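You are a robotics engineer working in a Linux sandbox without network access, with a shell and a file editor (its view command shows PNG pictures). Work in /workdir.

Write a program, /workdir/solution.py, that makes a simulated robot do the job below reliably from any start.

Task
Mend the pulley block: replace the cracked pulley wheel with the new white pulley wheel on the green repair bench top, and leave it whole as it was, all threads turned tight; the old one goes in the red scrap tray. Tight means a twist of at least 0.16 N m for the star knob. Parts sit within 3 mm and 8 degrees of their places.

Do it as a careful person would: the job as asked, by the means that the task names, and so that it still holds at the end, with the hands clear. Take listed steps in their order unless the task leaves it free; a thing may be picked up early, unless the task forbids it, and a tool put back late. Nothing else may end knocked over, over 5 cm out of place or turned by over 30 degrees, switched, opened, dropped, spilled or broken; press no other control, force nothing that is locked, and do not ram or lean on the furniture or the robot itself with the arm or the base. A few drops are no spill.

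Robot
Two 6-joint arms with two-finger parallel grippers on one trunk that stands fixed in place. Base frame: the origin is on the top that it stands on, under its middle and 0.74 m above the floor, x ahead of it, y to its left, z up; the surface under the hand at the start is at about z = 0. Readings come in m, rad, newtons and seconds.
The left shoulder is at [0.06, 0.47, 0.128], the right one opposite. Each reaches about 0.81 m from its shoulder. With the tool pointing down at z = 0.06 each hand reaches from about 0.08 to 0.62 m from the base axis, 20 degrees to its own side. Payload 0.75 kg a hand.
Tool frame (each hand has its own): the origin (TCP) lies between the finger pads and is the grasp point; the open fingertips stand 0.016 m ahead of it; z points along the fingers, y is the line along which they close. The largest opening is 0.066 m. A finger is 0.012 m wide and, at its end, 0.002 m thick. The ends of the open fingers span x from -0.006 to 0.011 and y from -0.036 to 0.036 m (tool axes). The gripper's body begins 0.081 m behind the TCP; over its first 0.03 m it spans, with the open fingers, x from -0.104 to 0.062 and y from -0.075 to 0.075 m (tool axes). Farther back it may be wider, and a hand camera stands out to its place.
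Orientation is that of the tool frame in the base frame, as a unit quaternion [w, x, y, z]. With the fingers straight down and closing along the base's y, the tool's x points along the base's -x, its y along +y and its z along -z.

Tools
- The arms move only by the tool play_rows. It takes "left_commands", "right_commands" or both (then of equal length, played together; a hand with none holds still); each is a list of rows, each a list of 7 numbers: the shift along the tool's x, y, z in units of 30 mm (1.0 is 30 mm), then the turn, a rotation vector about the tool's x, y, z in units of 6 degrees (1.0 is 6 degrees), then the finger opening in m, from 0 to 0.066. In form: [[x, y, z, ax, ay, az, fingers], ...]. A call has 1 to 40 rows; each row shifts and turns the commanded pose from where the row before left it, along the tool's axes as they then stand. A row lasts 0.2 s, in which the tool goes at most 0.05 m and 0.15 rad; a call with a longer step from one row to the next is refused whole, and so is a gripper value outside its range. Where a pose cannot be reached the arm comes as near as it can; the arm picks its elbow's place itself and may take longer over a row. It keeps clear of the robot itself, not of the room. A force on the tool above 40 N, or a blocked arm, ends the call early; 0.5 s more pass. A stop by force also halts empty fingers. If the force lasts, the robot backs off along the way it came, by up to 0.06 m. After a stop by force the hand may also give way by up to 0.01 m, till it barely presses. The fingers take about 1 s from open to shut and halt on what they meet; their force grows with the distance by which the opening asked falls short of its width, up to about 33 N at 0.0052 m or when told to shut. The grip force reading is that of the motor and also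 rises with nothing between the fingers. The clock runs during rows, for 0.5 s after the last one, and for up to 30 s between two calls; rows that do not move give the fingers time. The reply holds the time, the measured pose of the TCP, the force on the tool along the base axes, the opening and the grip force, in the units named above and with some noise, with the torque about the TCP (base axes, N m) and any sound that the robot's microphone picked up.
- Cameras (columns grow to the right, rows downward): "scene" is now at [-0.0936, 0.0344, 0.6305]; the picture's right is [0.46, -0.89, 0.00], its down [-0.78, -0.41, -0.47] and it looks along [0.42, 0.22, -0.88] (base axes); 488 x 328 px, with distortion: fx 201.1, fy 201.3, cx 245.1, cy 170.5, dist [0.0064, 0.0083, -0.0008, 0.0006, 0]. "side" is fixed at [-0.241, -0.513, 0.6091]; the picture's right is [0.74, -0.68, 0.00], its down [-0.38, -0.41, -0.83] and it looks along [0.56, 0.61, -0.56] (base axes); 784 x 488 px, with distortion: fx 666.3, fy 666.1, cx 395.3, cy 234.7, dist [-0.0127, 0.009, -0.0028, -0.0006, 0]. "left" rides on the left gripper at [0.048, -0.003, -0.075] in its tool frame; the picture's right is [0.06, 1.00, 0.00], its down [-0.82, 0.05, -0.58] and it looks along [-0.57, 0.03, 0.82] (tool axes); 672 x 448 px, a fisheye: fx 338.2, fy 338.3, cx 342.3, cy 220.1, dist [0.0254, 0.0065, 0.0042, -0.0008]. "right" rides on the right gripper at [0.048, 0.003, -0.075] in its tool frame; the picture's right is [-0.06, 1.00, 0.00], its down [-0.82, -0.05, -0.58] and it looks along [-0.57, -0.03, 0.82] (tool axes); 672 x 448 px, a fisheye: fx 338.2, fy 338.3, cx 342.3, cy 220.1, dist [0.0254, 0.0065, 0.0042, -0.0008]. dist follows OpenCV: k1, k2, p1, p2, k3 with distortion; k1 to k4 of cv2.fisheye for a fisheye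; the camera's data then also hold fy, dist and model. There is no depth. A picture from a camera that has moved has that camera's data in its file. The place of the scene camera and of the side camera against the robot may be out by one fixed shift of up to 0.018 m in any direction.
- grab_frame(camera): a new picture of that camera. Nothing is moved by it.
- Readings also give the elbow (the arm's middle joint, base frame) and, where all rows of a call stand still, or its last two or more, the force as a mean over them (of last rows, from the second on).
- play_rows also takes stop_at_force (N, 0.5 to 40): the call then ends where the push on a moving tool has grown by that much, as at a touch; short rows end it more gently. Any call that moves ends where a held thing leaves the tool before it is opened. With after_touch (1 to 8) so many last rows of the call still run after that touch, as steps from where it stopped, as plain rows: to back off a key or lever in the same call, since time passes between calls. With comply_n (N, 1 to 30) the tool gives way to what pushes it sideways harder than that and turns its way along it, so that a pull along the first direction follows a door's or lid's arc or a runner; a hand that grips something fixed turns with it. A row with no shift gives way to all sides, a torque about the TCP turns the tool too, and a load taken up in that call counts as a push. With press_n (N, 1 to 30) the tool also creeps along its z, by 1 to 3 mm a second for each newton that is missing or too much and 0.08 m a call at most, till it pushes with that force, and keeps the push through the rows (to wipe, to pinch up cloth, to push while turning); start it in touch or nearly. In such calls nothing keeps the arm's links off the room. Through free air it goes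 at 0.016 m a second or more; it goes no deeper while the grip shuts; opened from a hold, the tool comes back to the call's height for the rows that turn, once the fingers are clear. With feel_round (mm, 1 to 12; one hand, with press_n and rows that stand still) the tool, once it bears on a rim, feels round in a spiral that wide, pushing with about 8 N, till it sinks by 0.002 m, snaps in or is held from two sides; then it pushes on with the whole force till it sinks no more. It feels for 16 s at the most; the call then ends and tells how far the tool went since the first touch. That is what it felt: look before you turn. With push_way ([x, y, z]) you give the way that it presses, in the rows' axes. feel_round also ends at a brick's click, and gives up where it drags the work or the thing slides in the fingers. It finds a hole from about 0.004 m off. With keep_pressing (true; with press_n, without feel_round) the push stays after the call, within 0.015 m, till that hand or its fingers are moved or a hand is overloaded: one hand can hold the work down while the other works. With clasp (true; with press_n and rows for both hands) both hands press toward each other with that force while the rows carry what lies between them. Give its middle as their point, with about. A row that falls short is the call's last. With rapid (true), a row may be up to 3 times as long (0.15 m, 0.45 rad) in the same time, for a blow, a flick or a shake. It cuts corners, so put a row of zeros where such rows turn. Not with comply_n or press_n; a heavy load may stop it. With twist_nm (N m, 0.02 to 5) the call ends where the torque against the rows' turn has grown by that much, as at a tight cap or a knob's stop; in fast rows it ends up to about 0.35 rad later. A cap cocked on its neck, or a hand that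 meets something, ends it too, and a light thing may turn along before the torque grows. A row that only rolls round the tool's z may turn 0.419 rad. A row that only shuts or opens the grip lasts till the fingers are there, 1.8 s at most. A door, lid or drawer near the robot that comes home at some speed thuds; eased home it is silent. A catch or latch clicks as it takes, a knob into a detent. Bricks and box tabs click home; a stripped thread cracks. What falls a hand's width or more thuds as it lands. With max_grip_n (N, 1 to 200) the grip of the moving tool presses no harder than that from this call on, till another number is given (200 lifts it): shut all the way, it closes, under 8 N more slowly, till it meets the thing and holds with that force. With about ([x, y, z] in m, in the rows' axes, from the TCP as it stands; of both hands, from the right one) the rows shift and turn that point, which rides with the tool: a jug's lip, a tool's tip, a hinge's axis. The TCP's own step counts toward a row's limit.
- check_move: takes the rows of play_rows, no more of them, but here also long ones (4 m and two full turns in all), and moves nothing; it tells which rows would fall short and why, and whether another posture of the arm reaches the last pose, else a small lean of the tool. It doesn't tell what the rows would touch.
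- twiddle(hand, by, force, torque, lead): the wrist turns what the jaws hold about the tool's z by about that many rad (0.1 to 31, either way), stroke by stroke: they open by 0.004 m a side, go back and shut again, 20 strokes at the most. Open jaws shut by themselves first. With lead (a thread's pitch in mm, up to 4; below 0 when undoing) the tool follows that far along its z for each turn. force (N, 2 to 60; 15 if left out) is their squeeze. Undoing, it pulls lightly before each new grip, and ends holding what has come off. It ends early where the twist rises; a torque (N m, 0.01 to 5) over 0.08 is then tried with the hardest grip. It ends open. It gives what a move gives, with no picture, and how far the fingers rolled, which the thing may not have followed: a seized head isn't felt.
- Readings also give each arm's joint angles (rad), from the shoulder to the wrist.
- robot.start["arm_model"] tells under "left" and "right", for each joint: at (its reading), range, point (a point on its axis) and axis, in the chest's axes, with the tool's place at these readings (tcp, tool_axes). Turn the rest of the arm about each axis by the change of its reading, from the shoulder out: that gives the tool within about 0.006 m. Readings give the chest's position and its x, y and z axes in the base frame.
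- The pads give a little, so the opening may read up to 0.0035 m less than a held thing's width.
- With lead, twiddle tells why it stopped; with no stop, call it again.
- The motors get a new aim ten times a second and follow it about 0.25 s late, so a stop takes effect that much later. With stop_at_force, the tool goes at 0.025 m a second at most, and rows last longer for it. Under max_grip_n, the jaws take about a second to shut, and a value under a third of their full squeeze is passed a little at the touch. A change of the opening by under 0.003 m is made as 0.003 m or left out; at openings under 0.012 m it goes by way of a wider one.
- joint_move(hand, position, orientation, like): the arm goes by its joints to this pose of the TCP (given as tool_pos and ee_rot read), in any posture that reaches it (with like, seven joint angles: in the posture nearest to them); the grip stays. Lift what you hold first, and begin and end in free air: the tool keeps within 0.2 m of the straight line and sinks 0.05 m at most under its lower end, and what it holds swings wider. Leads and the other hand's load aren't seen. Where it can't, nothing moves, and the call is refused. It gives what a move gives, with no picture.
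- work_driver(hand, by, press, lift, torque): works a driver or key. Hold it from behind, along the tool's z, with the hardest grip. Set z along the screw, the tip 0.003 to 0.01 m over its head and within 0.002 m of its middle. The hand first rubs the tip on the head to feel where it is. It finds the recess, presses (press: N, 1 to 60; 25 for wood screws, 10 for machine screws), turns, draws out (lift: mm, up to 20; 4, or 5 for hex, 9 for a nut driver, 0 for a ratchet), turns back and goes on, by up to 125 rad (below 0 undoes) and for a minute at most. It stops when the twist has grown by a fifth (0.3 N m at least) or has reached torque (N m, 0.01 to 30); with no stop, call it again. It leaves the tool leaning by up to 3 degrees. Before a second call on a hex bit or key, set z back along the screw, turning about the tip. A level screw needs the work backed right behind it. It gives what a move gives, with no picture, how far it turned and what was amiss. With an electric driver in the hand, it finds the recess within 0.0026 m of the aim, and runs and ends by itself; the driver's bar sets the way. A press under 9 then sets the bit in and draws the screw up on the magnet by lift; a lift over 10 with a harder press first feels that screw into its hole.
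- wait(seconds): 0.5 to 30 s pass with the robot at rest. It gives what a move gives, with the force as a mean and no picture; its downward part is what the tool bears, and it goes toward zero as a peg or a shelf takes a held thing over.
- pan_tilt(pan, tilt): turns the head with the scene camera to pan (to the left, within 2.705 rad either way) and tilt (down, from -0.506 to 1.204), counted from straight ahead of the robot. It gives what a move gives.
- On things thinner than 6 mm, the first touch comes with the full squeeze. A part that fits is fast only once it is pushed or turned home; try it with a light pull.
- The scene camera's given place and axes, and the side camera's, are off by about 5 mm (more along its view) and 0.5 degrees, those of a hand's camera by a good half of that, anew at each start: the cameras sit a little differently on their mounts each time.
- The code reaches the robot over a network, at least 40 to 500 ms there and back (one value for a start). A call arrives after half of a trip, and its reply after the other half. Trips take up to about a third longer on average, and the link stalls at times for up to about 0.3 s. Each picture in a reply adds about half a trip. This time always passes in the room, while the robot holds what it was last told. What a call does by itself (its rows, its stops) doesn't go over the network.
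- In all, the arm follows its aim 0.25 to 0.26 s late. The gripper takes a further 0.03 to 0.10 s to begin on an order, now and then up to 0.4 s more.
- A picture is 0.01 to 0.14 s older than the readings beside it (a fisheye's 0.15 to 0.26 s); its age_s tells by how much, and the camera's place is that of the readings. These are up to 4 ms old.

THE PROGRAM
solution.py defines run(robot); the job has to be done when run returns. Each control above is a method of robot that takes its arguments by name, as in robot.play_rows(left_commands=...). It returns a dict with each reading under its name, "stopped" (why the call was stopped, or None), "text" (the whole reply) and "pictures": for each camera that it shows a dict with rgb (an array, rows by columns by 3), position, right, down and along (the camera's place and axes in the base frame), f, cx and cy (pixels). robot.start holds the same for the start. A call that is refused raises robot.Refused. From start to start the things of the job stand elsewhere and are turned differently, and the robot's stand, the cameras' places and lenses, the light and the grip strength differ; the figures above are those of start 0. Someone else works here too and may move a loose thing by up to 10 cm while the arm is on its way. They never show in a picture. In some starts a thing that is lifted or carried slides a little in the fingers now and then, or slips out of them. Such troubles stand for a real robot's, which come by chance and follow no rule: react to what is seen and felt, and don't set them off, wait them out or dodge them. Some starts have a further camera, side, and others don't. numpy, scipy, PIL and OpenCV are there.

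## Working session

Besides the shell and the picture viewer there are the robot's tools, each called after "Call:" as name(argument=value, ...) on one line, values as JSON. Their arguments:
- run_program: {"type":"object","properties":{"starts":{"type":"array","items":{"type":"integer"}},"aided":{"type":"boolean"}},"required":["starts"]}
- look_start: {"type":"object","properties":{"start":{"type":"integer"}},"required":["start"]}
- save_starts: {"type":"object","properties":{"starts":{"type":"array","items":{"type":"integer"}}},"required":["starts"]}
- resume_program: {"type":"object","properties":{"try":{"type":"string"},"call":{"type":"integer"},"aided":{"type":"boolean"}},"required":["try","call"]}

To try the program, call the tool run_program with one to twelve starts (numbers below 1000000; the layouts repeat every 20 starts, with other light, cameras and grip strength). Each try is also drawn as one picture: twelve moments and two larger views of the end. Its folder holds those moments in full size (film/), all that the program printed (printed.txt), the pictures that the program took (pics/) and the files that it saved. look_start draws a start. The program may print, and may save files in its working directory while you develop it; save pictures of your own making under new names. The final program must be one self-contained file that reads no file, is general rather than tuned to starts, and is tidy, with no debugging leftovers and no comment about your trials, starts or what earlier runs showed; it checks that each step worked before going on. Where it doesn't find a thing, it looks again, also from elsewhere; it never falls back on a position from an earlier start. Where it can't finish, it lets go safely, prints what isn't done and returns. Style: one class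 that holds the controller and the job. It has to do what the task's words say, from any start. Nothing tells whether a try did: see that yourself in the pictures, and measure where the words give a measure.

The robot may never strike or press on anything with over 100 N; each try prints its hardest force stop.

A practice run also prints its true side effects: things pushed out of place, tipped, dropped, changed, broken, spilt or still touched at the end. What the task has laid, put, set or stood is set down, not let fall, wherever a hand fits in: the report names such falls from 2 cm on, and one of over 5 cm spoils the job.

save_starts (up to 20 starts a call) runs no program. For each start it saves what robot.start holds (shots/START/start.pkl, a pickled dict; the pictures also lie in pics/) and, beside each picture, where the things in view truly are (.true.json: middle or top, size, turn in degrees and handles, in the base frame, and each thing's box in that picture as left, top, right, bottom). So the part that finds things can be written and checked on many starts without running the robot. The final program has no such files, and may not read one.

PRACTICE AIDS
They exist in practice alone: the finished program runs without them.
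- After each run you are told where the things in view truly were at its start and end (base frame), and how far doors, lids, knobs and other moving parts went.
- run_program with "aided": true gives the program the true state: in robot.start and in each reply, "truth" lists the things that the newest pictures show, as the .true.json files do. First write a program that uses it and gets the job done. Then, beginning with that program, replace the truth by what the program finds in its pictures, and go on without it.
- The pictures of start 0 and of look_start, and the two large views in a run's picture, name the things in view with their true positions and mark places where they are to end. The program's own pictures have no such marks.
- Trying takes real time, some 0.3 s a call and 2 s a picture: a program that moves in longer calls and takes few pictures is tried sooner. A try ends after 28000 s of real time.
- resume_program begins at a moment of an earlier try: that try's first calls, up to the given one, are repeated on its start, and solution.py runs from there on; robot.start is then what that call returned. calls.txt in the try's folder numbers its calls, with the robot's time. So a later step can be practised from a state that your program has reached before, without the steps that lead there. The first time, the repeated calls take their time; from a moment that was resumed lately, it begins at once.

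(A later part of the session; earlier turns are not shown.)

```bash
cd /workdir && sed -n 420,900p job.py
```

```text
                          for way in (along[..., ::-1] * [1, -1], along))
    strength = np.tanh(((across - 1.5 * lengthwise) / 0.6).clip(0))
    return np.where(inside(pixels, view.hidden), strength, 0.2).mean(1)


def match_rims(view, own, reach):
    """Finds, for each visible edge point of these solids, the strongest colour step near it."""
    points, tangents = rims(own, view.solids, view.camera[:3, 3])
    pixels, normal = normals(view.pic, view.camera, points, tangents)
    keep = inside(pixels, view.hidden)
    if keep.sum() < 10:
        return None
    points, pixels, normal = points[keep], pixels[keep], normal[keep]
    offsets = np.arange(-reach - 4, reach + 4.01, 0.5)
    colours = profiles(view.pic, pixels, normal, offsets)
    slope = 2 * norm(gaussian_filter1d(np.sqrt(colours), 1.5, axis=1, order=1), axis=2)
    score = (slope * np.exp(-0.5 * (offsets / reach) ** 2))[:, 8:-8]
    offset, good = refine_edge(colours, offsets, score.argmax(1) + 8)
    good &= score.max(1) > 0.3
    return SimpleNamespace(points=points[good], normal=normal[good], tried=len(points),
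                           pixels=(pixels + offset[:, None] * normal)[good])


def coloured(view, material, radius, centre):
    """Which of the visible points on a level circle have this material's colour."""
    points = rims(rings(material, (radius, 0), at=centre), view.solids, view.camera[:3, 3])[0]
    pixels = project(view.pic, apply(inv(view.camera), points))
    column, row = pixels[inside(pixels, view.hidden)].astype(int).T
    return taken_for(view.pic['tint'][row, column], [material])


def poses_about(T, spans, steps):
    """T, and a lattice of poses shifted and turned along its own axes."""
    lattice = np.stack(np.meshgrid(*(np.arange(-round(span / step), round(span / step) + 1) * step
                                     for span, step in zip(spans, steps))), -1).reshape(-1, 6)
    moves = np.tile(np.eye(4), (len(lattice) + 1, 1, 1))
    moves[1:, :3, 3], moves[1:, :3, :3] = lattice[:, :3], Rotation.from_rotvec(lattice[:, 3:]).as_matrix()
    return T @ moves


def fit_rims(view, solids, T, spread):
    """The pose near T at which the solids' edges lie on the picture's, and the share of them that do."""
    x, prior = np.zeros(6), np.diag(np.maximum(spread, 1e-6) ** -2.0)
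    for reach in (2.5, 2, 1.5):
        now = T @ pose(x[:3], x[3:])
        edges = match_rims(view, placed(now, solids), reach)
        if edges is None or len(edges.points) < 12:
            return T, 0.0
        points = apply(inv(now), edges.points)
        x, _, r = robust_step(lambda v: misfit(view.pic, view.camera, apply(T @ pose(v[:3], v[3:]), points), edges),
                              x, prior, 0.3 * reach)
    return T @ pose(x[:3], x[3:]), (abs(r) < 0.9).sum() / max(30, edges.tried)


def best_pose(view, solids, T, spans, steps, spread):
    """Tries a lattice of poses about T, and fits the best of them to the picture."""
    poses = poses_about(T, spans, steps)
    chunks = np.array_split(poses, 1 + len(poses) // 2000)
    scores = np.concatenate([edge_scores(view, solids, T, chunk) for chunk in chunks])
    return fit_rims(view, solids, poses[scores.argmax()], np.array(spread))


def from_above(pic, camera, image, points):
    """The image's values at these points of the world; 0 outside the picture."""
    seen = apply(inv(camera), points)
    pixels = np.where(seen[..., 2:] > 0.3 * norm(seen, axis=-1, keepdims=True), project(pic, seen), -9)
    return cv2.remap(image.astype(np.float32), pixels.astype(np.float32), None, cv2.INTER_LINEAR)


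def square_grid(centre, half, cell):
    n = int(half / cell)
    x, y = np.mgrid[-n:n + 1, -n:n + 1] * cell
    return np.stack([x, y, 0 * x], -1) + centre


def covers(s, points, margin=0.0):
    """Which of these points, in its part's frame, lie over the solid."""
    x, y = points[..., 0], points[..., 1]
    if s.kind == 'box':
        return (abs(x) < s.a + margin) & (abs(y) < s.b + margin)
    lobes = s.b * np.cos(6 * np.arctan2(y, x)) if s.kind == 'star' else 0
    return (np.hypot(x, y) < s.a + lobes + margin) & (np.hypot(x, y) >= s.hole - margin)


def sightings(pic, camera, hidden, face, centre, half, floor=0.0, count=3):
    """Scores (2 at best) and poses of the likeliest places for a level face of this shape and colour."""
    cell = 0.0025 if face.a > 0.05 else 0.0012
    own, bench = looks_like(pic, MATERIALS[face.material]), looks_like(pic, 'bench')
    grid = square_grid((*centre[:2], floor + face.z1), half + face.a + 0.02, cell)
    within = from_above(pic, camera, (2.0 * own - 1) * ~hidden, grid)
    around = from_above(pic, camera, (0.3 + 0.7 * bench - 1.3 * own) * ~hidden, grid)
    band = 0.004 + 0.25 * face.a
    patch = square_grid((0, 0, 0), np.hypot(face.a, face.b) + band, cell)
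    yaws = np.radians(np.arange(0, 180 if face.a > face.b else 90, 5)) if face.kind == 'box' else [0.0]
    scores = []
    for yaw in yaws:
        turned = patch @ pose(turn=(0, 0, yaw))[:3, :3]
        body, rim = covers(face, turned), covers(face, turned, band) & ~covers(face, turned, 0.001)
        scores.append(sum(cv2.filter2D(image, -1, (kernel / kernel.sum()).astype(np.float32), borderType=0)
                          for image, kernel in ((within, body), (around, rim))))
    best, turn, found = np.max(scores, 0), np.argmax(scores, 0), []
    for _ in range(count):
        peak = np.unravel_index(best.argmax(), best.shape)
        found.append((float(best[peak]), pose((*grid[peak][:2], floor), (0, 0, yaws[turn[peak]]))))
        best[norm(grid - grid[peak], axis=-1) < face.a] = -2
    return found


def middle(kind):
    """A part's middle in its own frame."""
    return np.array([0, 0, (BODIES[kind][-1].z0 + BODIES[kind][-1].z1) / 2])


def lowest(solids):
    return min(s.T[2, 3] + min(s.z0 * s.T[2, 2], s.z1 * s.T[2, 2])
               - (abs(s.T[2, :2]) @ (s.a, s.b) if s.kind == 'box' else s.a * norm(s.T[2, :2])) for s in solids)


def stood_up(T, kind):
    """The upright pose that has the same middle from above, and the same lowest point, as this one."""
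    return pose((*apply(T, middle(kind))[:2], lowest(placed(T, BODIES[kind]))), (0, 0, np.arctan2(T[1, 0], T[0, 0])))


def on_map(chart, points):
    """What a map of the bench says under these points."""
    cell = (np.rint(points[..., :2] / MAP_CELL).astype(int) + len(chart) // 2).clip(0, len(chart) - 1)
    return chart[cell[..., 0], cell[..., 1]]


def support(solids, place):
    """The height of the face under a place. The ray leans a little, as one along a cylinder's axis misses it."""
    origin = np.array([*place[:2], max(place[2], TRAY_FLOOR) + 0.003])
    return origin[2] - cast(solids, origin, np.array([[1e-4, 0, -1]]))[0][0]


def likely_places(views, kind, centre, half, bare):
    """The places near the centre where all views leave room for a blob of a part's colour and size, best first."""
    size, layers = FACES[kind].a, []
    cell, heights = 0.001 + size / 15, np.arange(0.004, 0.1, 0.006)
    grid = square_grid((*centre[:2], 0), half + size, cell)
    ceiling = np.where(covers(CRADLE[0], grid, size), 0.1, 0.035) * on_map(bare, grid)
    for z in heights:
        clues = np.array([from_above(view.pic, view.camera, view.clues, grid + (0, 0, z)) for view in views])
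        hull = clues.clip(0).mean(0) * (clues.min(0) > -0.5)
        near, wide = (cv2.GaussianBlur(hull, (0, 0), k * size / cell, borderType=0) for k in (0.7, 1.5))
        layers.append((near - wide) * (1 - z) * (z < ceiling))
    best, height, places = np.max(layers, 0), heights[np.argmax(layers, 0)], []
    while len(places) < 3 and best.max() > 0.04:
        peak = np.unravel_index(best.argmax(), best.shape)
        places.append(grid[peak] + (0, 0, height[peak]))
        best[norm(grid - grid[peak], axis=-1) < size + 0.02] = 0
    return places


def climb(score, x, steps, levels=3):
    """The best parameters that ever smaller steps along their axes lead to."""
    best = score(x)
    for scale in 0.5 ** np.arange(levels):
        for _ in range(10):
            start = best
            for move in np.vstack([np.diag(steps)[steps > 0], -np.diag(steps)[steps > 0]]) * scale:
                tried = score(x + move)
                if tried > best:
                    x, best = x + move, tried
            if best == start:
                break
    return x


def mirrored_down(s, eye, ways, distance):
    """Which of the rays that meet a shiny cylinder at these distances go on down to the bench."""
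    radial = apply(inv(s.T), eye + ways * distance[:, None]) * [1, 1, 0] / s.a
    normal = np.where(norm(radial, axis=1)[:, None] < 0.999, [0, 0, 1], radial) @ s.T[:3, :3].T
    return ways[:, 2] < 2 * (ways * normal).sum(1) * normal[:, 2]


def lying_pose(views, kind, place):
    """The pose, upright or not, in which a part's silhouettes fit the views best there, and how well they do."""
    windows = []
    for view in views:
        eye, clues = view.camera[:3, 3], view.clues[1::3, 1::3].ravel()
        near = (norm(np.cross(view.rays, place - eye), axis=1) < 0.012 + 1.5 * FACES[kind].a) & (clues != 0)
        windows.append((eye, view.rays[near], view.depth[near], clues[near] > 0))

    def posed(x):
        turned = pose(place + x[:3], (0, 0, x[3])) @ pose(turn=(0, x[4], 0)) @ pose(turn=(x[5], 0, 0))
        return turned @ pose(-middle(kind))

    def overlap(x):
        body, both, either = placed(posed(x), BODIES[kind]), 0, min(60, 1.6e5 * FACES[kind].a ** 2)
        for eye, ways, depth, own in windows:
            distance, who = cast(body, eye, ways)
            shown = (who >= 0) & (distance < depth + 0.003)
            if kind == 'washer':
                shown &= own | ~mirrored_down(body[0], eye, ways, distance)
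            both, either = both + (shown & own).sum(), either + (shown | own).sum()
        return both / either

    def merit(x):
        hover = lowest(placed(posed(x), BODIES[kind])) - support(views[0].solids, place + x[:3])
        return overlap(x) - 10 * np.clip(abs(hover + 0.001) - 0.003, 0, 0.01)

    steps, fits = np.array([0.003, 0.003, 0.004, *[min(0.2, 0.005 / FACES[kind].a)] * 2, 0.2]), []
    for tilt in np.radians(RESTS[kind]):
        yaws = np.arange(0, 2 * np.pi, 0.27) if FACES[kind].kind == 'box' or tilt % np.pi else [0]
        x = max((climb(overlap, np.array([0, 0, 0, yaw, 0, tilt]), steps * [1, 1, 0, 0, 0, 0], 1) for yaw in yaws),
                key=overlap)
        x = climb(overlap, x, steps * [1, 1, 1, 1, 0, 0])
        propped = climb(overlap, x, steps)
        fits += [(merit(x), x), (overlap(propped) - 0.12, propped)]
    x = max(fits, key=lambda fit: fit[0])[1]
    if kind != 'knob' and posed(x)[2, 2] < 0:
        x[5] += np.pi
    return raised(posed(x), max(-lowest(placed(posed(x), BODIES[kind])), 0)), overlap(x)


def tops(solids):
    """Points on the upper faces of solids."""
    points = []
    for s in (s for s in solids if s.z1 > s.z0):
        halves = (s.a, s.b) if s.kind == 'box' else (s.a + s.b,) * 2
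        x, y = np.meshgrid(*(np.linspace(-half, half, 3 + int(half / 0.003)) for half in halves))
        top = np.stack([x, y, 0 * x + s.z1], -1).reshape(-1, 3)
        points.append(apply(s.T, top[covers(s, top, 0.001)]))
    return np.vstack(points)


def outside(along, across):
    """Distance from a rectangle, given how far a point lies beyond its sides; below zero within it."""
    return np.hypot(along.clip(0), across.clip(0)) + np.maximum(along, across).clip(None, 0)


def hand_clearance(T, opening, points):
    """Least sideways distance of the hand from those points that reach higher than its fingertips."""
    x, y, z = apply(inv(T), points).T
    up = TIP + 0.006 - z
    fingers = opening / 2 + np.interp(up, [0.005, 0.03, 0.055], [0.002, 0.015, 0.042])
    boxes = ((0, -0.001 - 0.36 * up.clip(0, 0.1), 0.01 + 0.18 * up.clip(0, 0.1), fingers),
             (0.076, 0.02, 0.075, 0.025), (0.094, -0.104, 0.062, 0.075))
    return min(outside(np.maximum(back - x, x - front), abs(y) - side)[up > foot].min(initial=1)
               for foot, back, front, side in boxes)


def part_clearance(T, kind, points):
    """Least sideways distance of a part from those points that reach higher than its foot."""
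    x, y, z = apply(inv(T), points).T
    face = FACES[kind]
    if face.kind == 'box':
        return outside(abs(x) - face.a, abs(y) - face.b)[z > -0.006].min(initial=1)
    return np.hypot(x, y)[z > -0.006].min(initial=1) - face.a - face.b


def slack(part):
    """How far a held part can slide down before it leaves the fingers."""
    return max(FACES[part.kind].z1 + TIP - part.in_hand[2, 3], 0.004)


def tipped(part, spot, yaw):
    """The pose of a hand that leans to put the part it holds down at a spot, as nearly upright as it can."""
    G = downward(spot, yaw)
    axis = (G @ part.in_hand)[:3, 2]
    hinge = np.cross(axis, (0, 0, 1)) + 1e-9
    G = pose(turn=hinge / norm(hinge) * min(np.arccos(axis[2].clip(-1, 1)), LEAN)) @ G
    body = placed(G @ part.in_hand, BODIES[part.kind])
    G = pose(spot - apply(body[0].T, middle(part.kind)) * [1, 1, 0]) @ G
    return raised(G, -min(lowest(body), lowest(placed(G, FINGERTIPS)) - 0.002))


def finger_edges(width):
    """Points on the fingers' outline near the tips, and its directions, in the tool's frame."""
    points, tangents = [], []
    for s in (-1, 1):
        near, far = np.array([0.00948, s * width / 2, TIP]), np.array([-0.00086, s * width / 2, TIP])
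        for start, way, sign, steps in ((near, (0.1728, 0.5245 * s, -1), s, np.linspace(0.003, 0.025, 12)),
                                        (near, far - near, -s, np.linspace(0.2, 0.8, 8)),
                                        (far, (-0.361, 0.0998 * s, -1), -s, np.linspace(0.003, 0.03, 12))):
            points.append(start + steps[:, None] * way)
            tangents.append(np.tile(sign * np.array(way) / norm(way), (len(steps), 1)))
    return np.vstack(points), np.vstack(tangents)


class PulleyMender:
    # Calibration of an arm: joint offsets, camera mount, and the base's shift and turn against the block.
    SPREAD = np.array([0.03] * 6 + [0.003, 0.003, 0.005] + [0.004] * 3 + [0.03, 0.03, 0.004, 0.003, 0.003, 0.08])

    def __init__(self, robot):
        self.robot = robot
        self.arms = {name: self.make_arm(name) for name in ('left', 'right')}
        self.parts = {}
        self.clutter = np.zeros((0, 3))
        self.brownness = {-1: 0.0, 1: 0.0}
        self.plate_seen_by = None
        self.scrapped = False
        self.note(robot.start)
        for arm in self.arms.values():
            self.guess_command(arm)

    # ---- arms ----

    def make_arm(self, name):
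        start = self.robot.start
        model, chest = start['arm_model'][name], np.array(start['chest position'])
        home = pose(model['tcp'] + chest)
        home[:3, :3] = Rotation.from_matrix(np.array(model['tool_axes']).T).as_matrix()
        axes = np.array(model['axis'])[JOINTS]
        tool = self.read_pose(start, name)
        return SimpleNamespace(
            name=name, side=1 if name == 'left' else -1, roll_sign=np.sign(axes[5] @ home[:3, 2]),
            at=np.array(model['at'])[JOINTS], home=home,
            limits=np.array(model['range'])[JOINTS], axes=axes / norm(axes, axis=1)[:, None],
            pivots=np.array(model['point'])[JOINTS] + chest, opening=OPEN, held=None, hold=0.0,
            mount=inv(tool) @ camera_pose(start['pictures'][name]), base=np.eye(4), calibration=np.zeros(18),
            views=[], finger_views=[], lags=[[] for _ in JOINTS])

    @staticmethod
    def read_pose(reply, name):
        T = pose(reply[name + '_tool_pos'])
        T[:3, :3] = Rotation.from_quat(np.roll(reply[name + '_ee_rot'], -1)).as_matrix()
        return T

    def note(self, reply):
        """Takes in a reply's readings; the finely read tool position sharpens the coarsely read joints."""
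        self.reply = reply
        for arm in self.arms.values():
            q = np.array(reply[arm.name + '_joint angles'])[JOINTS]
            T, J = self.forward(arm, q)
            weighted = J.T * np.array([1e8] * 3 + [2e6] * 3)
            arm.q = q + solve(weighted @ J + 1e7 * np.eye(6), weighted @ gap(self.read_pose(reply, arm.name), T))
            arm.width = reply[arm.name + '_width']
        return reply

    @staticmethod
    def forward(arm, q):
        """Tool pose and Jacobian in the base frame, as the motors read them."""
        T, axes, pivots = np.eye(4), [], []
        for axis, pivot, angle in zip(arm.axes, arm.pivots, q - arm.at):
            axes.append(T[:3, :3] @ axis)
            pivots.append(apply(T, pivot))
            turn = pose(turn=axis * angle)
            turn[:3, 3] = pivot - turn[:3, :3] @ pivot
            T = T @ turn
        T = T @ arm.home
        return T, np.vstack([np.cross(axes, T[:3, 3] - pivots).T, np.transpose(axes)])

    def inverse(self, arm, T, q):
        """Joint readings for a tool pose in the base frame, or None if it is out of reach."""
        for _ in range(30):
            now, J = self.forward(arm, q)
            error = gap(T, now)
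            if norm(error) < 1e-6:
                return q
            step = solve(J.T @ J + 1e-7 * np.eye(6), J.T @ error)
            q = np.clip(q + step * min(1, 0.4 / abs(step).max()), *arm.limits.T)
        return None

    @staticmethod
    def base(arm, calibration=None):
        c = arm.calibration if calibration is None else calibration
        return pose(c[12:15], c[15:18]) @ arm.base

    def tool(self, arm, q=None, calibration=None):
        """True pose of the tool in the world."""
        c = arm.calibration if calibration is None else calibration
        return self.base(arm, c) @ self.forward(arm, (arm.q if q is None else q) + c[:6])[0]

    @staticmethod
    def mount(arm, calibration=None):
        c = arm.calibration if calibration is None else calibration
        return arm.mount @ pose(c[6:9], c[9:12])

    def joints_for(self, arm, T, near):
        offsets = arm.calibration[:6]
        q = self.inverse(arm, inv(self.base(arm)) @ T, near + offsets)
        return None if q is None else q - offsets

    def play(self, arm, commands, still=2, **options):
        """Takes the commanded pose through these base-frame poses, one row each; tells whether it got there."""
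        commands = [arm.command, *commands]
        commands += commands[-1:] * still
        for first in range(0, len(commands) - 1, 40):
            path = commands[first:first + 41]
            steps = [twist(inv(A) @ B) for A, B in zip(path, path[1:])]
            rows = [[*(step[:3] / 0.03), *(np.degrees(step[3:]) / 6), arm.opening] for step in steps]
            reply = self.note(self.robot.play_rows(**{arm.name + '_commands': rows}, **options))
            stopped, arm.command = reply['stopped'], path[-1]
            if stopped or 'out of reach' in reply['text']:
                self.guess_command(arm)
            if arm.held and (arm.width < arm.hold - 0.005 or 'left the tool' in reply['text']):
                raise RuntimeError(f'the {self.lose(arm).label} slipped out of the fingers')
            if stopped and 'twist_nm' in options:
                return False
            if stopped:
                raise RuntimeError(f'the {arm.name} arm was {stopped}')
        return True

    def force(self, arm):
        """How hard the tool is pushed up."""
        return self.reply[arm.name + '_force'][2]

    @staticmethod
    def leads(arm, T):
        """How far each joint's command has to lead it, falling and rising, as earlier moves near this pose show."""
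        leads = LEADS.copy()
        for j, lags in enumerate(arm.lags):
            x = np.array([(*T[:2, 3], -1, 0), (*T[:2, 3], 1, 0), *lags[-80:]])
            alike = 1 + np.exp(-(norm(x[:, None, :2] - x[:, :2], axis=2) / 0.25) ** 2)
            alike *= 1 + 0.5 * np.outer(x[:, 2], x[:, 2])
            leads[:, j] += alike[:2, 2:] @ solve(alike[2:, 2:] + 0.5 * np.eye(len(x) - 2), x[2:, 3])
        return leads

    def guess_command(self, arm):
        """The commanded pose is not told at the start or where a move fell short; the next moves correct this guess."""
        arm.command, arm.doubt = self.forward(arm, arm.q + self.leads(arm, self.tool(arm)).mean(0))[0], 3

    def reach(self, arm, T, near):
        q = self.joints_for(arm, T, near)
        if q is None:
            raise RuntimeError(f'a place is out of reach of the {arm.name} arm')
        return q

    def poised(self, arm, T):
        """The command that holds the tool at a pose, with each joint in the middle of its friction."""
        return self.forward(arm, self.reach(arm, T, arm.q) + self.leads(arm, T).mean(0))[0]

    def move(self, arm, *goals, step=0.025, learn=True, still=2, **options):
        """Moves the true tool pose along straight lines, each joint's command leading it by its friction."""
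        start, leads, commands = self.tool(arm), self.leads(arm, goals[-1]), []
        q, anchor, aim, run = arm.q, arm.q, arm.q + leads.mean(0), np.zeros(6)
        for goal in goals:
            change = gap(goal, start)
            count = int(np.ceil(max(norm(change[:3]) / step, norm(change[3:]) / 0.11, 1e-6)))
            for share in np.arange(1, count + 1) / count:
                T = pose(turn=share * change[3:]) @ start
                T[:3, 3] = start[:3, 3] + share * change[:3]
                q = self.reach(arm, T, q)
                moving = abs(q - anchor) > np.array([0.4, 1.0, 1.0, 1.5, 1.0, 1.5]) * 1e-3
                run = np.where(moving, run * (run * (q - anchor) > 0) + q - anchor, run)
                anchor = np.where(moving, q, anchor)
                aim = np.where(moving, q + np.where(run > 0, leads[1], leads[0]), aim)
                commands.append(self.forward(arm, aim)[0])
            start = goal
        self.play(arm, commands, still, **options)
        lag = aim - arm.q
        if abs(lag - lag.clip(*leads)).max() > 0.04:
            arm.doubt = 3
        if learn and self.force(arm) < 7 and arm.doubt:
            due = np.where(abs(run) > 0.015, np.where(run > 0, leads[1], leads[0]), lag.clip(*leads))
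            arm.command, arm.doubt = self.forward(arm, aim + (due - lag) * arm.doubt / 3)[0], arm.doubt - 1
        elif learn and self.force(arm) < 7:
            for j in np.flatnonzero(abs(run) > 0.0025):
                arm.lags[j].append((*start[:2, 3], np.sign(run[j]), lag[j] - LEADS[int(run[j] > 0), j]))
        return gap(start, self.tool(arm))

    def settle(self, arm, goal, sideways, height):
        """Repeats a move until the tool stands at the goal, to within about these distances."""
        for slack in np.linspace(1, 1.7, 9):
            error = gap(goal, self.tool(arm)) / slack
            if norm(error[:2]) < sideways and abs(error[2]) < height and norm(error[3:]) < 0.006 + 6 * sideways:
                break
            self.move(arm, goal, still=1)

    def grip(self, arm, opening):
        """Opens the fingers, or shuts them on a part, which takes longer; gives the opening that they reach."""
        arm.opening = opening
        self.play(arm, [self.poised(arm, self.tool(arm))], still=1 if opening else 7, max_grip_n=20)
        return arm.width

    # ---- seeing ----

    def snap(self, arm):
        return balanced(self.robot.grab_frame(camera=arm.name)['pictures'][arm.name])

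    def look(self, arm, part):
        """A new picture from a hand, with its camera's pose, what the fingers hide, and the solids around a part."""
        pic, camera = self.snap(arm), self.camera(arm)
        hidden = self.finger_mask(arm, pic)
        if arm.held and arm.held is not part:
            load = placed(self.where(arm.held), SHAPES[arm.held.kind])
            hidden |= shadow(pic, camera, [grown(s, 0.002) for s in load])
        return viewed(pic, camera, hidden, self.solids([part]))
```

```bash
cd /workdir && sed -n 900,1420p job.py
```

```text
    def camera(self, arm):
        return self.tool(arm) @ self.mount(arm)

    def finger_mask(self, arm, pic):
        """The pixels that the fingers cover."""
        mask = np.zeros(pic['rgb'].shape[:2], np.uint8)
        for s in (-1, 1):
            rim = [(0.0181, 0.09, -0.034), (0.0138, 0.0131, -0.009), (0.0095, 0, TIP), (-0.0009, 0, TIP),
                   (-0.0189, 0.005, -0.034), (-0.04, 0.008, -0.08), (-0.04, 0.09, -0.08)]
            rim = np.array(rim) * [1, s, 1] + [0, s * arm.width / 2, 0]
            rim = np.vstack([np.linspace(a, b, 8) for a, b in zip(rim, np.roll(rim, -1, 0))])
            cv2.fillPoly(mask, [project(pic, apply(inv(self.mount(arm)), rim)).astype(np.int32)], 1)
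        return widened(mask, 9)

    def see_fingers(self, arm, pic):
        """Measures how the camera sits on the hand from the outline of the empty fingers."""
        points, tangents = finger_edges(arm.width)
        x, prior = arm.calibration[6:12], np.diag(self.SPREAD[6:12] ** -2)
        for reach in (25, 15, 10, 6, 4):
            pixels, normal = normals(pic, arm.mount @ pose(x[:3], x[3:]), points, tangents)
            offsets = np.arange(-reach - 4, reach + 4.01, 0.5)
            colours = profiles(pic, pixels, normal, offsets)
            rise = gaussian_filter1d(np.log(colours.mean(2) + 10), 2, axis=1, order=1) * np.exp(-(offsets / reach) ** 2)
            offset, good = refine_edge(colours, offsets, rise[:, 8:-8].argmax(1) + 8)
            edges = SimpleNamespace(pixels=(pixels + offset[:, None] * normal)[good], normal=normal[good])
            x, information, r = robust_step(
                lambda v: misfit(pic, arm.mount @ pose(v[:3], v[3:]), points[good], edges), x, prior, reach / 6)
        if (abs(r) < 0.6).sum() > 0.7 * len(points):
            arm.finger_views.append((x, information))
            self.calibrate(arm)

    def solids(self, without=()):
        """The model of everything known, in the world."""
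        return CRADLE + [s for part in self.parts.values() if not part.lost and not any(part is p for p in without)
                         for s in placed(self.where(part), SHAPES[part.kind])]

    def where(self, part):
        for arm in self.arms.values():
            if arm.held is part:
                return self.tool(arm) @ part.in_hand
        return part.T

    @staticmethod
    def coarse_turn(pic, camera, solids, hidden, span):
        """Turns the camera so that the model's colours fall best on the picture's."""
        rows, columns = hidden.shape
        grid = np.mgrid[2:columns:7, 2:rows:7]
        D = rays(pic, grid.reshape(2, -1).T)
        who = cast(solids, camera[:3, 3], D @ camera[:3, :3].T)[1]
        near = widened((who >= 0).reshape(grid.shape[1:]), 5).ravel()
        material, D = np.array([s.material for s in solids] + [0])[who][near], D[near]
        tints = cv2.GaussianBlur(tint(pic['rgb']), (0, 0), 1.5)
        alike = np.exp(-0.5 * (((tints[:, :, None] - TINTS) / [0.25, 0.18, 0.25]) ** 2).sum(-1))
        alike[hidden] = 0.35
        alike = np.pad(alike, ((1, 1), (1, 1), (0, 0)), constant_values=0.35)
        best = np.zeros(3)
        for step, n in ((0.04, span), (0.0133, 2)):
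            turns = best + np.mgrid[-n:n + 1, -n:n + 1, -min(n, 4):min(n, 4) + 1].reshape(3, -1).T * step
            pixels = project(pic, np.einsum('nj,gjk->gnk', D, Rotation.from_rotvec(turns).as_matrix()))
            column, row = np.moveaxis((np.rint(pixels).astype(int) + 1).clip(0, [columns + 1, rows + 1]), -1, 0)
            best = turns[alike[row, column, material].mean(1).argmax()]
        return camera @ pose(turn=best)

    def see_block(self, arm, pic):
        """Locates the hand's camera against the block and adds that view to the arm's calibration."""
        camera, hidden = self.camera(arm), self.finger_mask(arm, pic)
        solids = self.solids(without=[part for part in self.parts.values() if not part.seated])
        wanted = [i for i, s in enumerate(solids) if MATERIALS[s.material] in ('lime', 'cradle')]
        rough = len(arm.views) < 3
        if rough:
            camera = self.coarse_turn(pic, camera, solids, hidden, 4 if arm.views else 7)
        prior = np.diag(np.repeat([0.02, 0.1] if rough else [0.003, 0.015], 3) ** -2)
        x = np.zeros(6)
        for reach in (12, 8, 5, 3, 3) if rough else (6, 3, 3):
            edges = match_edges(pic, camera @ pose(x[:3], x[3:]), solids, wanted, reach, hidden)
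            if edges is None or len(edges.points) < 40:
                return False
            x, information, r = robust_step(
                lambda v: misfit(pic, camera @ pose(v[:3], v[3:]), edges.points, edges), x, prior, 0.2 * reach)
        if (abs(r) < 1).sum() < 0.6 * edges.tried:
            return False
        covariance = inv(information + 1e-2 * prior) + np.diag(np.repeat([0.0003, 0.002], 3) ** 2)
        arm.views.append((arm.q, camera @ pose(x[:3], x[3:]), np.linalg.cholesky(inv(covariance)).T))
        self.calibrate(arm)
        return True

    def calibrate(self, arm):
        def residuals(c):
            mount = self.mount(arm, c)
            return np.concatenate([root @ twist(inv(seen) @ self.tool(arm, q, c) @ mount)
                                   for q, seen, root in arm.views] + [c / self.SPREAD])

        for _ in range(2):
            r, J = jacobian(residuals, arm.calibration)
            information, slope = J.T @ J, J.T @ r
            for x, finger_information in arm.finger_views[-3:]:
                information[6:12, 6:12] += finger_information
                slope[6:12] += finger_information @ (arm.calibration[6:12] - x)
            arm.calibration = arm.calibration - solve(information, slope)

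    def see_wheels(self, arm, pic):
        """Notes how brown the block's two wheels are; the cracked one is not white."""
        view = viewed(pic, self.camera(arm), self.finger_mask(arm, pic), self.solids())
        for end in (-1, 1):
            self.brownness[end] += coloured(view, 'brown', 0.025, (0, end * AXLE_Y, 0.045)).sum()

    def see_plate(self, arm):
        """Measures where the axle under the hand stands, as the block has some play in its cradle."""
        plate = self.parts['plate']
        view, axle = self.look(arm, plate), pose((0, np.sign(self.tool(arm)[1, 3]) * AXLE_Y, 0))
        solids = placed(inv(axle), SHAPES['plate'])
        poses = poses_about(axle, [0.002, 0.002, 0, 0, 0, 0], [0.0004] * 6)
        scores = edge_scores(view, [s for s in solids if norm(s.T[:2, 3]) < 0.01], axle, poses)
        T, share = fit_rims(view, solids, poses[scores.argmax()], np.array([0.001, 0.001, 0, 0, 0, 0.005]))
        plate.T = T @ inv(axle) if share > 0.46 else pose()
        self.plate_seen_by = arm
        return view

    def see_held(self, arm):
        """Measures how the held part sits between the fingers."""
        part = arm.held
        view, solids, T = self.look(arm, part), SHAPES[part.kind], raised(self.where(part), -slack(part) / 2)
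        spans = [0.012, 0, 0.005 + slack(part) / 2, 0, 0, 0]
        spread = [0.003, 0.0004, 0.002, 0, 0.005, 0.03 * (part.kind in YAW_SEARCH)]
        found, share = best_pose(view, solids, T, spans, [0.0005] * 6, spread)
        if share < 0.8:
            spans[4], spread[4] = 0.42, 0.05
            tilted, more = best_pose(view, solids, T, spans, [0.0007] * 3 + [0.06] * 3, spread)
            tilt = abs(twist(inv(T) @ tilted)[4])
            if more > share + 0.1 + 0.3 * tilt and (part.kind != 'knob' or tilt > 0.08):
                found, share = tilted, more
        if share > 0.45:
            part.in_hand = inv(self.tool(arm)) @ found
        return view

    def fit_part(self, view, part, T, reach=0.004):
        """The upright pose near T that fits a part best, and the share of its edges that show there."""
        (span, step), view.solids = YAW_SEARCH.get(part.kind, (0, 1)), self.solids([part])
        if part.kind == 'cover' and T[:2, 0] @ part.T[:2, 0] < 0:
            T = T @ pose(turn=(0, 0, np.pi))
        return best_pose(view, SHAPES[part.kind], T, [reach, reach, 0, 0, 0, span], [0.0008] * 5 + [step],
                         [0.002, 0.002, 0.0005, 0, 0, span])

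    def locate(self, arm, part, half=0.05):
        """Looks for a part where it is thought to be, then on the bench round about; tells whether it was found."""
        view = self.look(arm, part)
        T, share = self.fit_part(view, part, part.T)
        if not part.seated and share < 0.75:
            others, tray = tops(view.solids), self.parts['tray']
            for score, guess in sightings(view.pic, view.camera, view.hidden, FACES[part.kind], part.T[:2, 3], half):
                if part is not tray and covers(FACES['tray'], apply(inv(tray.T), guess[:3, 3])):
                    guess = raised(guess, TRAY_FLOOR)
                if score > 0.35 and part_clearance(guess, part.kind, others[others[:, 2] > 0.006]) > -0.004:
                    T, share = max((T, share), self.fit_part(view, part, guess, 0.003 + 0.05 * FACES[part.kind].a),
                                   key=lambda fit: fit[1])
        as_left = part.seated or part.kind != 'knob' and norm((T - part.T)[:3, 3]) < 0.005
        if share < (0.4 if as_left else 0.58):
            return False
        part.T, part.lost = T, False
        self.clutter = self.clutter[~covers(FACES[part.kind], apply(inv(T), self.clutter), 0.025)]
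        return True

    def is_seated(self, view, part):
        """Whether a part shows in its seat. A spacer's edges are too like those of the wheel under it to tell."""
        T, share = self.fit_part(view, part, self.resting(part), 0.002)
        if part.kind == 'spacer':
            share = sum(coloured(view, 'brass', radius, raised(T, z)[:3, 3]).sum()
                        for radius, z in ((0.008, 0.008), (0.01, 0.004))) / 15
        part.T, part.seated, part.lost = (T, True, False) if share > 0.4 else (part.T, False, True)
        return part.seated

    def is_bare(self, view, part, T):
        """Whether the bench is bare where the held part is to go; what stands there is noted as clutter."""
        grid = square_grid((0, 0, 0), 0.105, 0.003).reshape(-1, 3)
        points, eye = apply(T, grid[covers(FACES[part.kind], grid, 0.014)]), view.camera[:3, 3]
        ways = (points - eye) / norm(points - eye, axis=1)[:, None]
        pixels = project(view.pic, apply(inv(view.camera), points))
        behind = cast([grown(s, 0.003) for s in self.solids()], eye, ways)[1] >= 0
        seen = inside(pixels, view.hidden) & ~behind
        column, row = pixels[seen].astype(int).T
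        strange = points[seen][~looks_like(view.pic, 'bench')[row, column]]
        if len(strange) < 10:
            return True
        self.clutter = np.vstack([self.clutter, strange + [0, 0, 0.03]])
        return False

    # ---- the bench ----

    def add_part(self, name, kind, T, seated=True):
        """A part has a pose, a seat in the block and, if it is a knob, some turn of its thread engaged."""
        self.parts[name] = SimpleNamespace(kind=kind, label=name if isinstance(name, str) else kind, T=T, seat=T,
                                           seated=seated, lost=False, in_hand=None, spot=None, thread=THREAD)

    def survey(self):
        """Finds the block, the tray, the new wheel and the free bench with the scene camera."""
        self.parts = {}
        self.add_part('plate', 'plate', pose())
        self.add_part('cover', 'cover', pose((0, 0, 0.054), (0, 0, np.pi / 2)))
        for end in (-1, 1):
            for kind, z in (('wheel', 0.028), ('spacer', 0.046), ('washer', 0.062), ('knob', 0.071)):
                self.add_part((kind, end), kind, pose((0, end * AXLE_Y, z), (0, 0, np.pi / 2)))
        self.call_on(None)
        for pan, tilt in ((0, 1.0), (0.4, 0.8), (-0.4, 0.8)):
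            view = self.overview(pan, tilt, pose())
            (score, cover), (tray_score, tray), (wheel_score, wheel) = (
                sightings(view.pic, view.camera, view.hidden, FACES[kind], (0.25, 0), 0.42, floor)[0]
                for kind, floor in (('cover', 0.054), ('tray', 0), ('wheel', 0)))
            block, share = best_pose(view, self.solids(), pose((*cover[:2, 3], 0), (0, 0, heading(cover) - np.pi / 2)),
                                     [0.016, 0.012, 0, 0, 0, 0.2], [0.002] * 5 + [0.02], [0.003, 0.003, 0, 0, 0, 0.03])
            if min(score + 0.15, tray_score, wheel_score) > 0.85 and share > 0.3:
                break
        else:
            raise RuntimeError('the block, the tray and the new wheel were not all seen')
        self.world = inv(block)
        for arm in self.arms.values():
            arm.base = self.world
        self.add_part('tray', 'tray', self.world @ tray, False)
        self.add_part('new wheel', 'wheel', self.world @ wheel, False)
        self.map_bench(view.pic, self.world @ view.camera)

    def overview(self, pan, tilt, base):
        """A picture from the head, with its camera's pose for this pose of the base."""
        self.note(self.robot.pan_tilt(pan=pan, tilt=tilt))
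        pic = balanced(self.robot.grab_frame(camera='scene')['pictures']['scene'])
        return viewed(pic, base @ camera_pose(pic), np.zeros(pic['rgb'].shape[:2], bool), [])

    def map_bench(self, pic, camera):
        """Notes where the bench is bare, and takes all else that is not a part for a steep heap."""
        grid = square_grid((0, 0, 0), MAP_HALF, MAP_CELL)
        green = from_above(pic, camera, 2.0 * looks_like(pic, 'bench') - 1, grid)
        ways = (grid - camera[:3, 3]).reshape(-1, 3)
        known = cast(self.solids(), camera[:3, 3], ways / norm(ways, axis=1)[:, None])[1].reshape(green.shape) >= 0
        strange = opened((green < 0) & (distance_transform_edt(~known) > 4), 2)
        depth = distance_transform_edt(strange) * MAP_CELL
        heaps = (grid + (0.015 + 2.7 * depth)[..., None] * [0, 0, 1])[strange & (depth < 0.1)]
        self.clutter = np.vstack([heaps, tops(self.columns())])
        self.bare = (green != 0) & ~strange
        self.spots = grid[::2, ::2][distance_transform_edt(self.bare)[::2, ::2] * MAP_CELL > 0.035]

    def columns(self):
        """The head's post and the arms' feet, with the margin that the robot keeps from them."""
        feet = [(0, 0)] + [arm.pivots[0][:2] for arm in self.arms.values()]
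        return placed(self.base(self.arms['left']), [solid('cyl', 0.045, 0, 0, 0.2, 'black', (*at, 0)) for at in feet])

    def obstacles(self, without=()):
        held = [arm.held for arm in self.arms.values()]
        return np.vstack([self.clutter, tops(self.solids(without=[*without, *held]))])

    def stretch(self, arm, T):
        """Distance from the shoulder to the wrist with the tool at this pose."""
        return norm(apply(T, np.array([0, 0, -0.2])) - apply(self.base(arm), arm.pivots[1]))

    def stretch_over(self, arm, y):
        """How far an arm has to stretch to work above the block at this place along it."""
        return self.stretch(arm, downward((0, y, 0.13), 0))
< truncated lines 257-270 >
...rm, T, roll=0.0):
        """Joint readings whose first and last bring a tool that points down in line with T, near this roll."""
        q = arm.at.copy()
        q[0] += arm.axes[0, 2] * (self.bearing(arm, T) - self.bearing(arm, self.base(arm) @ arm.home))
        spin = heading(self.base(arm) @ self.forward(arm, q)[0]) - heading(T)
        q[5] = roll + wrapped(q[5] + arm.roll_sign * spin - roll)
        return q

    def posture(self, arm, T):
        """Joint readings that reach a pose comfortably, with the hand's body clear of the arm's foot, or None."""
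        seed = self.facing(arm, T)
        q = self.joints_for(arm, T, seed) if 0.17 < self.stretch(arm, T) < 0.588 and abs(seed[5]) < 2.6 else None
        if q is None or abs(q[5]) > 2.2:
            return None
        body = apply(self.forward(arm, q)[0], np.array([0, 0, -0.07]))
        berth = np.interp(body[2], [0.15, 0.19], [0.17, 0.085]) + min(0.039 * abs(seed[5]), 0.027)
        return q if norm((body - arm.pivots[0])[:2]) > berth else None

    def can_reach(self, arm, *poses):
        return all(self.posture(arm, T) is not None for T in poses)

    def clearance(self, arm, T, points):
        if not arm.held:
            return hand_clearance(T, arm.opening, points)
        sunk = raised(stood_up(T @ arm.held.in_hand, arm.held.kind), 0.005 - slack(arm.held))
        return min(hand_clearance(T, arm.width, points), part_clearance(sunk, arm.held.kind, points))

    def travel(self, arm, goal):
        """Takes the hand, pointing down, over all that stands in the way to the goal."""
        start, points = self.tool(arm), self.obstacles()
        if not self.can_reach(arm, goal):
            raise RuntimeError(f'a place is out of reach of the {arm.name} arm')
        swing = self.bearing(arm, goal) - self.bearing(arm, start)
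        spin = arm.roll_sign * (self.facing(arm, start, arm.q[5])[5] - self.facing(arm, goal)[5])
        way = goal[:3, 3] - start[:3, 3]
        count = int(np.ceil(max(norm(way[:2]) / 0.022, abs(swing + spin) / 0.11, 1)))
        path = []
        for share in np.arange(count + 1) / count:
            T = pose(start[:3, 3] + share * way)
            T = downward(T[:3, 3], heading(start) + self.bearing(arm, T) - self.bearing(arm, start) + share * spin)
            T[2, 3] = max(T[2, 3], TIP + 0.04)
            while T[2, 3] < 0.14 and self.clearance(arm, raised(T, -0.005), points) < 0.012:
                T[2, 3] += 0.005
            path.append(T)
        heights = maximum_filter1d([T[2, 3] for T in path], 3)
        self.move(arm, *(self.drawn_in(arm, raised(T, z - T[2, 3]), 0.598) for T, z in zip(path, heights)), goal)

    def rest(self, arm):
        """Takes an arm out of the way, to its own side."""
        place = apply(self.base(arm), arm.pivots[0] * [1, 1, 0] + [0.2, -0.08 * arm.side, 0.2])
        if norm(self.tool(arm)[:3, 3] - place) > 0.03:
            self.travel(arm, downward(place, heading(self.base(arm)) - arm.side * np.pi / 4))

    def call_on(self, arm):
        for other in self.arms.values():
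            if other is not arm:
                self.rest(other)

    def learn_arm(self, arm):
        """Calibrates an arm from views of the block."""
        self.call_on(arm)
        self.see_fingers(arm, balanced(self.robot.start['pictures'][arm.name]))
        s, along = arm.side, -arm.side * np.pi / 2
        views = [((0, 0.09, 0.18), 0), ((-0.09, 0.03, 0.15), 1.57), ((0, 0.16, 0.1), 0), ((0.03, 0.09, 0.15), -0.6),
                 ((0, 0, 0.135), 0), ((-0.05, 0.1, 0.2), 0.6), ((-0.03, 0.14, 0.14), 0.3), ((0.02, 0.05, 0.18), -0.3)]
        for (x, y, z), turn in views:
            self.travel(arm, self.drawn_in(arm, downward((x, s * y, z), along + s * turn), 0.57))
            pic = self.snap(arm)
            self.see_fingers(arm, pic)
            if self.see_block(arm, pic):
                self.see_wheels(arm, pic)
            if len(arm.views) >= 5 and arm.finger_views:
                return
        raise RuntimeError(f'the {arm.name} hand did not get a good sight of the block')

    def grasps(self, arm, kind, T):
        """The hand's reachable poses on a part that stands at T, the best first. The cover is best taken as it
        was laid down, so that it goes back the same way round."""
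        grip, options = GRIPS[kind], []
        points = self.obstacles(without=[part for part in self.parts.values() if part.T is T])
        for turn in np.arange(0, 2 * np.pi - 0.01, grip.symmetry):
            G = T @ pose(turn=(0, 0, turn)) @ grip.tool
            q = self.posture(arm, raised(G, 0.04))
            if q is not None and self.can_reach(arm, G):
                room = min(hand_clearance(G, grip.opening, points), 0.02)
                as_laid = kind == 'cover' and turn == 0 and room > 0.005
                options.append((as_laid + room - 0.003 * abs(q[5]), G))
        return [G for _, G in sorted(options, key=lambda option: -option[0])]

    def over_seat(self, arm, part):
        """The hand's pose on a part in its seat, with the fingers across the block."""
        seat = self.parts['plate'].T @ part.seat
        return downward(seat[:3, 3], heading(seat) - (arm.side + 1) * np.pi / 2) @ np.diag([-1.0, 1, -1, 1])

    def free_spot(self, part, arms):
        """A pose near the block where these arms can put a part down and take it again."""
        kept = [tops(placed(p.spot, SHAPES[p.kind])) for p in self.parts.values()
                if p.spot is not None and p is not part]
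        kept += [tops(placed(T, SHAPES['wheel'])) for T in self.exchange if len(arms) == 1]
        gone = [p for p in self.parts.values() if p is part or p.seated and p.kind == 'knob' != part.kind]
        points, grip = np.vstack([self.obstacles(without=gone), *kept]), GRIPS[part.kind]
        spans = np.array([norm((self.spots - apply(self.base(arm), arm.pivots[0]))[:, :2], axis=1) for arm in arms])
        order = norm(self.spots - (0 if part.spot is None else part.spot[:3, 3]), axis=1).argsort()
        spots = self.spots[order[((spans > 0.2) & (spans < 0.545))[:, order].all(0)]]
        turns = np.radians([-90, -45, 0, -135])
        for room, far in ((0.025, 0.26), (0.014, 0.28), (0.01, 0.5)):
            for spot in spots[norm(spots, axis=1) < far]:
                near = points[abs(points - spot)[:, :2].max(1) < 0.16]
                poses = [next((T for T in (pose(spot, (0, 0, arm.side * turn)) for turn in turns)
                               if part_clearance(T, part.kind, near) > 1.6 * room
                               and hand_clearance(T @ grip.tool, grip.opening, near) > room
                               and self.can_reach(arm, T @ grip.tool)), None) for arm in arms]
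                if all(T is not None for T in poses):
                    return poses[0]
        raise RuntimeError('there is no room on the bench')

    # ---- stray parts ----

    def search(self, part):
        """Finds a part that is not where it was thought to be, and sees that it stands where it can be taken."""
        if part.lost and part.kind != 'tray' and norm((part.T - part.seat)[:2, 3]) < 0.03 and self.fell_home(part):
            return
        for _ in range(5):
            part.lost = True
            arm, upright = self.find(part)
            scrapped = part.kind == 'cracked' and self.in_tray(arm, part) and upright
            if scrapped or part.kind == 'tray' or upright and self.has_room(part, self.grasps(arm, part.kind, part.T)):
                part.lost, self.scrapped = False, self.scrapped or scrapped
                return
            self.bring_out(arm, part)
        raise RuntimeError(f'the {part.label} does not come to stand on the bench')

    def in_tray(self, arm, part):
        """Whether a hand's camera shows the tray round a part."""
        tray = self.parts['tray']
        return (norm((part.T - tray.T)[:2, 3]) < 0.2 and self.locate(arm, tray, 0.13)
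                and abs(apply(inv(tray.T), part.T[:3, 3])[:2]).max() < 0.04)

    def bring_out(self, arm, part):
        """Gets a part out into the open from where it lies; it has to be sought again after that."""
        part.lost = True
        self.call_on(arm)
        G, room = self.stray_grasp(arm, part)
        if room < 0.002 and part.kind != 'knob' and stood_up(part.T, part.kind)[2, 3] < 0.007:
            self.drag_out(arm, part)
        else:
            self.pick_stray(arm, part, G)
            self.tip_out(arm)

    def nearer_arm(self, place):
        return min(self.arms.values(), key=lambda arm: self.stretch(arm, downward(place, 0)) - 0.1 * (arm is self.main))

    def with_clues(self, view, part):
        """Notes for each pixel whether it speaks for a part (1), against it (-1) or tells nothing (0): the robot
        hides it, or what was there before may have the part's colour too."""
        rows, columns = view.hidden.shape
        guises, eye = GUISES[MATERIALS[FACES[part.kind].material]], view.camera[:3, 3]
        grid = np.mgrid[1:rows:3, 1:columns:3][::-1]
        view.solids = self.solids([part]) + self.columns()
        view.rays = rays(view.pic, grid.reshape(2, -1).T) @ view.camera[:3, :3].T
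        view.depth, who = cast(view.solids, eye, view.rays)
        cluttered = on_map(widened(~self.bare, 5), eye + view.rays * view.depth[:, None])

        def unexplained(colours):
            alike = np.array([bool(GUISES[MATERIALS[s.material]] & colours) for s in view.solids])
            doubtful = np.where(who < 0, cluttered, alike[who]).reshape(grid.shape[1:])
            doubtful = cv2.resize(doubtful.astype(np.uint8), (columns, rows))
            return taken_for(view.pic['tint'], colours) & ~widened(doubtful, 7)

        own, telling = taken_for(view.pic['tint'], guises), unexplained(guises)
        if part.kind == 'spacer':
            telling |= widened(own, 13) & unexplained(SHEEN)
        against = opened(~own & ~telling, 31 if FACES[part.kind].hole else 1)
        view.clues = (1.0 * opened(telling, 3 if view.pic['model'] == 'fisheye' else 1) - against) * ~view.hidden
        return view

    def look_round(self, part, place):
        """Views of a place from up to three sides."""
        arm, points, views = self.nearer_arm(place), self.obstacles(), []
        self.call_on(arm)
        arm.opening = arm.opening if arm.held else OPEN
        for yaw in self.bearing(arm, pose(place)) + np.array([-1.2, 0, 1.2]) * np.sign(self.rolled(arm) or 1):
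            for z in (0.125, 0.15, 0.19):
                T = self.drawn_in(arm, downward((*place[:2], z), yaw) @ pose((0.045, 0, 0)), 0.58)
                if self.can_reach(arm, T) and self.clearance(arm, raised(T, -0.015), points) > 0.012:
                    self.travel(arm, T)
                    views.append(self.with_clues(self.look(arm, part), part))
                    break
        return views

    def lookouts(self, part):
        """Views in which to seek a part: from where it was, from the head, then from all round the block."""
        yield part.T[:3, 3], self.look_round(part, part.T[:3, 3]), 0.25
        self.call_on(None)
        yield np.zeros(3), [self.with_clues(self.overview(0, 1.1, self.world), part)], 0.45
        for place in np.array([(0, 0, 0), (0.08, 0.2, 0), (-0.1, 0.2, 0), (-0.1, -0.15, 0), (0.08, -0.15, 0)]):
            yield place, self.look_round(part, place), 0.25

    def find(self, part):
        """Finds the pose in which a part lies; gives the arm that has seen it, and whether it is upright."""
        for centre, views, half in self.lookouts(part):
            for place in likely_places(views, part.kind, centre, half, self.bare) if views else []:
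                close = views
                if norm((place - centre)[:2]) > 0.03 or len(views) < 2:
                    close = self.look_round(part, place)
                for spot in likely_places(close, part.kind, place, 0.04, self.bare) if len(close) > 1 else []:
                    T, overlap = lying_pose(close, part.kind, spot)
                    sure = overlap > 0.65
                    upright = self.upright_pose(part, T, close, sure) if overlap > 0.45 else None
                    if upright is not None or sure:
                        part.T = T if upright is None else upright
                        return self.nearer_arm(centre if close is views else place), upright is not None
        raise RuntimeError(f'the {part.label} is nowhere to be seen')

    def upright_pose(self, part, T, views, sure):
        """The pose in which a part stands if the edges near its silhouette's pose T are an upright one's, or None."""
        upright = stood_up(T, part.kind)
        upright[2, 3] = support(self.solids([part]), apply(T, middle(part.kind)))
        fits = [self.fit_part(view, part, upright, 0.008) for view in views]
        level = sure and part.kind != 'knob' and T[2, 2] > 0.97 and abs(T[2, 3] - upright[2, 3]) < 0.005
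        if np.median([share for _, share in fits]) < (0.45 if level else 0.62):
            return None
        return max(fits, key=lambda fit: fit[1])[0]

    def has_room(self, part, grasps):
        """Whether an upright part stands on the bench, with room for the hand in one of these grasps."""
        points = self.obstacles([part])
        return part.T[2, 3] < 0.007 and any(hand_clearance(G, GRIPS[part.kind].opening, points) > 0.001 for G in grasps)

    def stray_grasp(self, arm, part):
        """The hand's pose on a part however it lies, leaning clear of things and so that the part can be stood up,
        and the room that the hand has there."""
        centre, axis = apply(part.T, middle(part.kind)), part.T[:3, 2]
        floor, points = max(stood_up(part.T, part.kind)[2, 3], support(self.solids([part]), centre)), self.obstacles()
        points = points[(norm((points - centre)[:, :2], axis=1) > 0.009) & (points[:, 2] > floor + 0.003)]
        way, count = (part.T[:3, 0], 2) if part.kind == 'cover' else (axis, 24)
        options = []
        for yaw in np.arctan2(way[1], way[0]) + np.arange(count) * 2 * np.pi / count:
            for lean in np.linspace(-LEAN, LEAN, 5):
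                G = downward(centre, yaw) @ pose(turn=(0, lean, 0)) @ pose((-PAD_X, 0, -0.006))
                G = raised(G, max(floor + 0.002 - lowest(placed(G, FINGERTIPS)), 0))
                if self.can_reach(arm, G, raised(G, 0.05)):
                    askew = np.arccos(np.clip(-axis @ G[:3, 2], -1, 0.76)) + 0.2 * abs(lean) + 2 * abs(axis @ G[:3, 1])
                    room = min(hand_clearance(raised(G, z), GRIPS[part.kind].opening, points) for z in (0, 0.02))
                    options.append(((room > 0.002) + min(room, 0.004 + room / 4, 0.007) - 0.003 * askew, G, room))
        if not options:
            raise RuntimeError(f'the {part.label} is out of reach')
        return max(options, key=lambda option: option[0])[1:]

    def pick_stray(self, arm, part, G):
        arm.opening = min(GRIPS[part.kind].opening + 0.004, OPEN)
        self.travel(arm, raised(G, 0.05))
```

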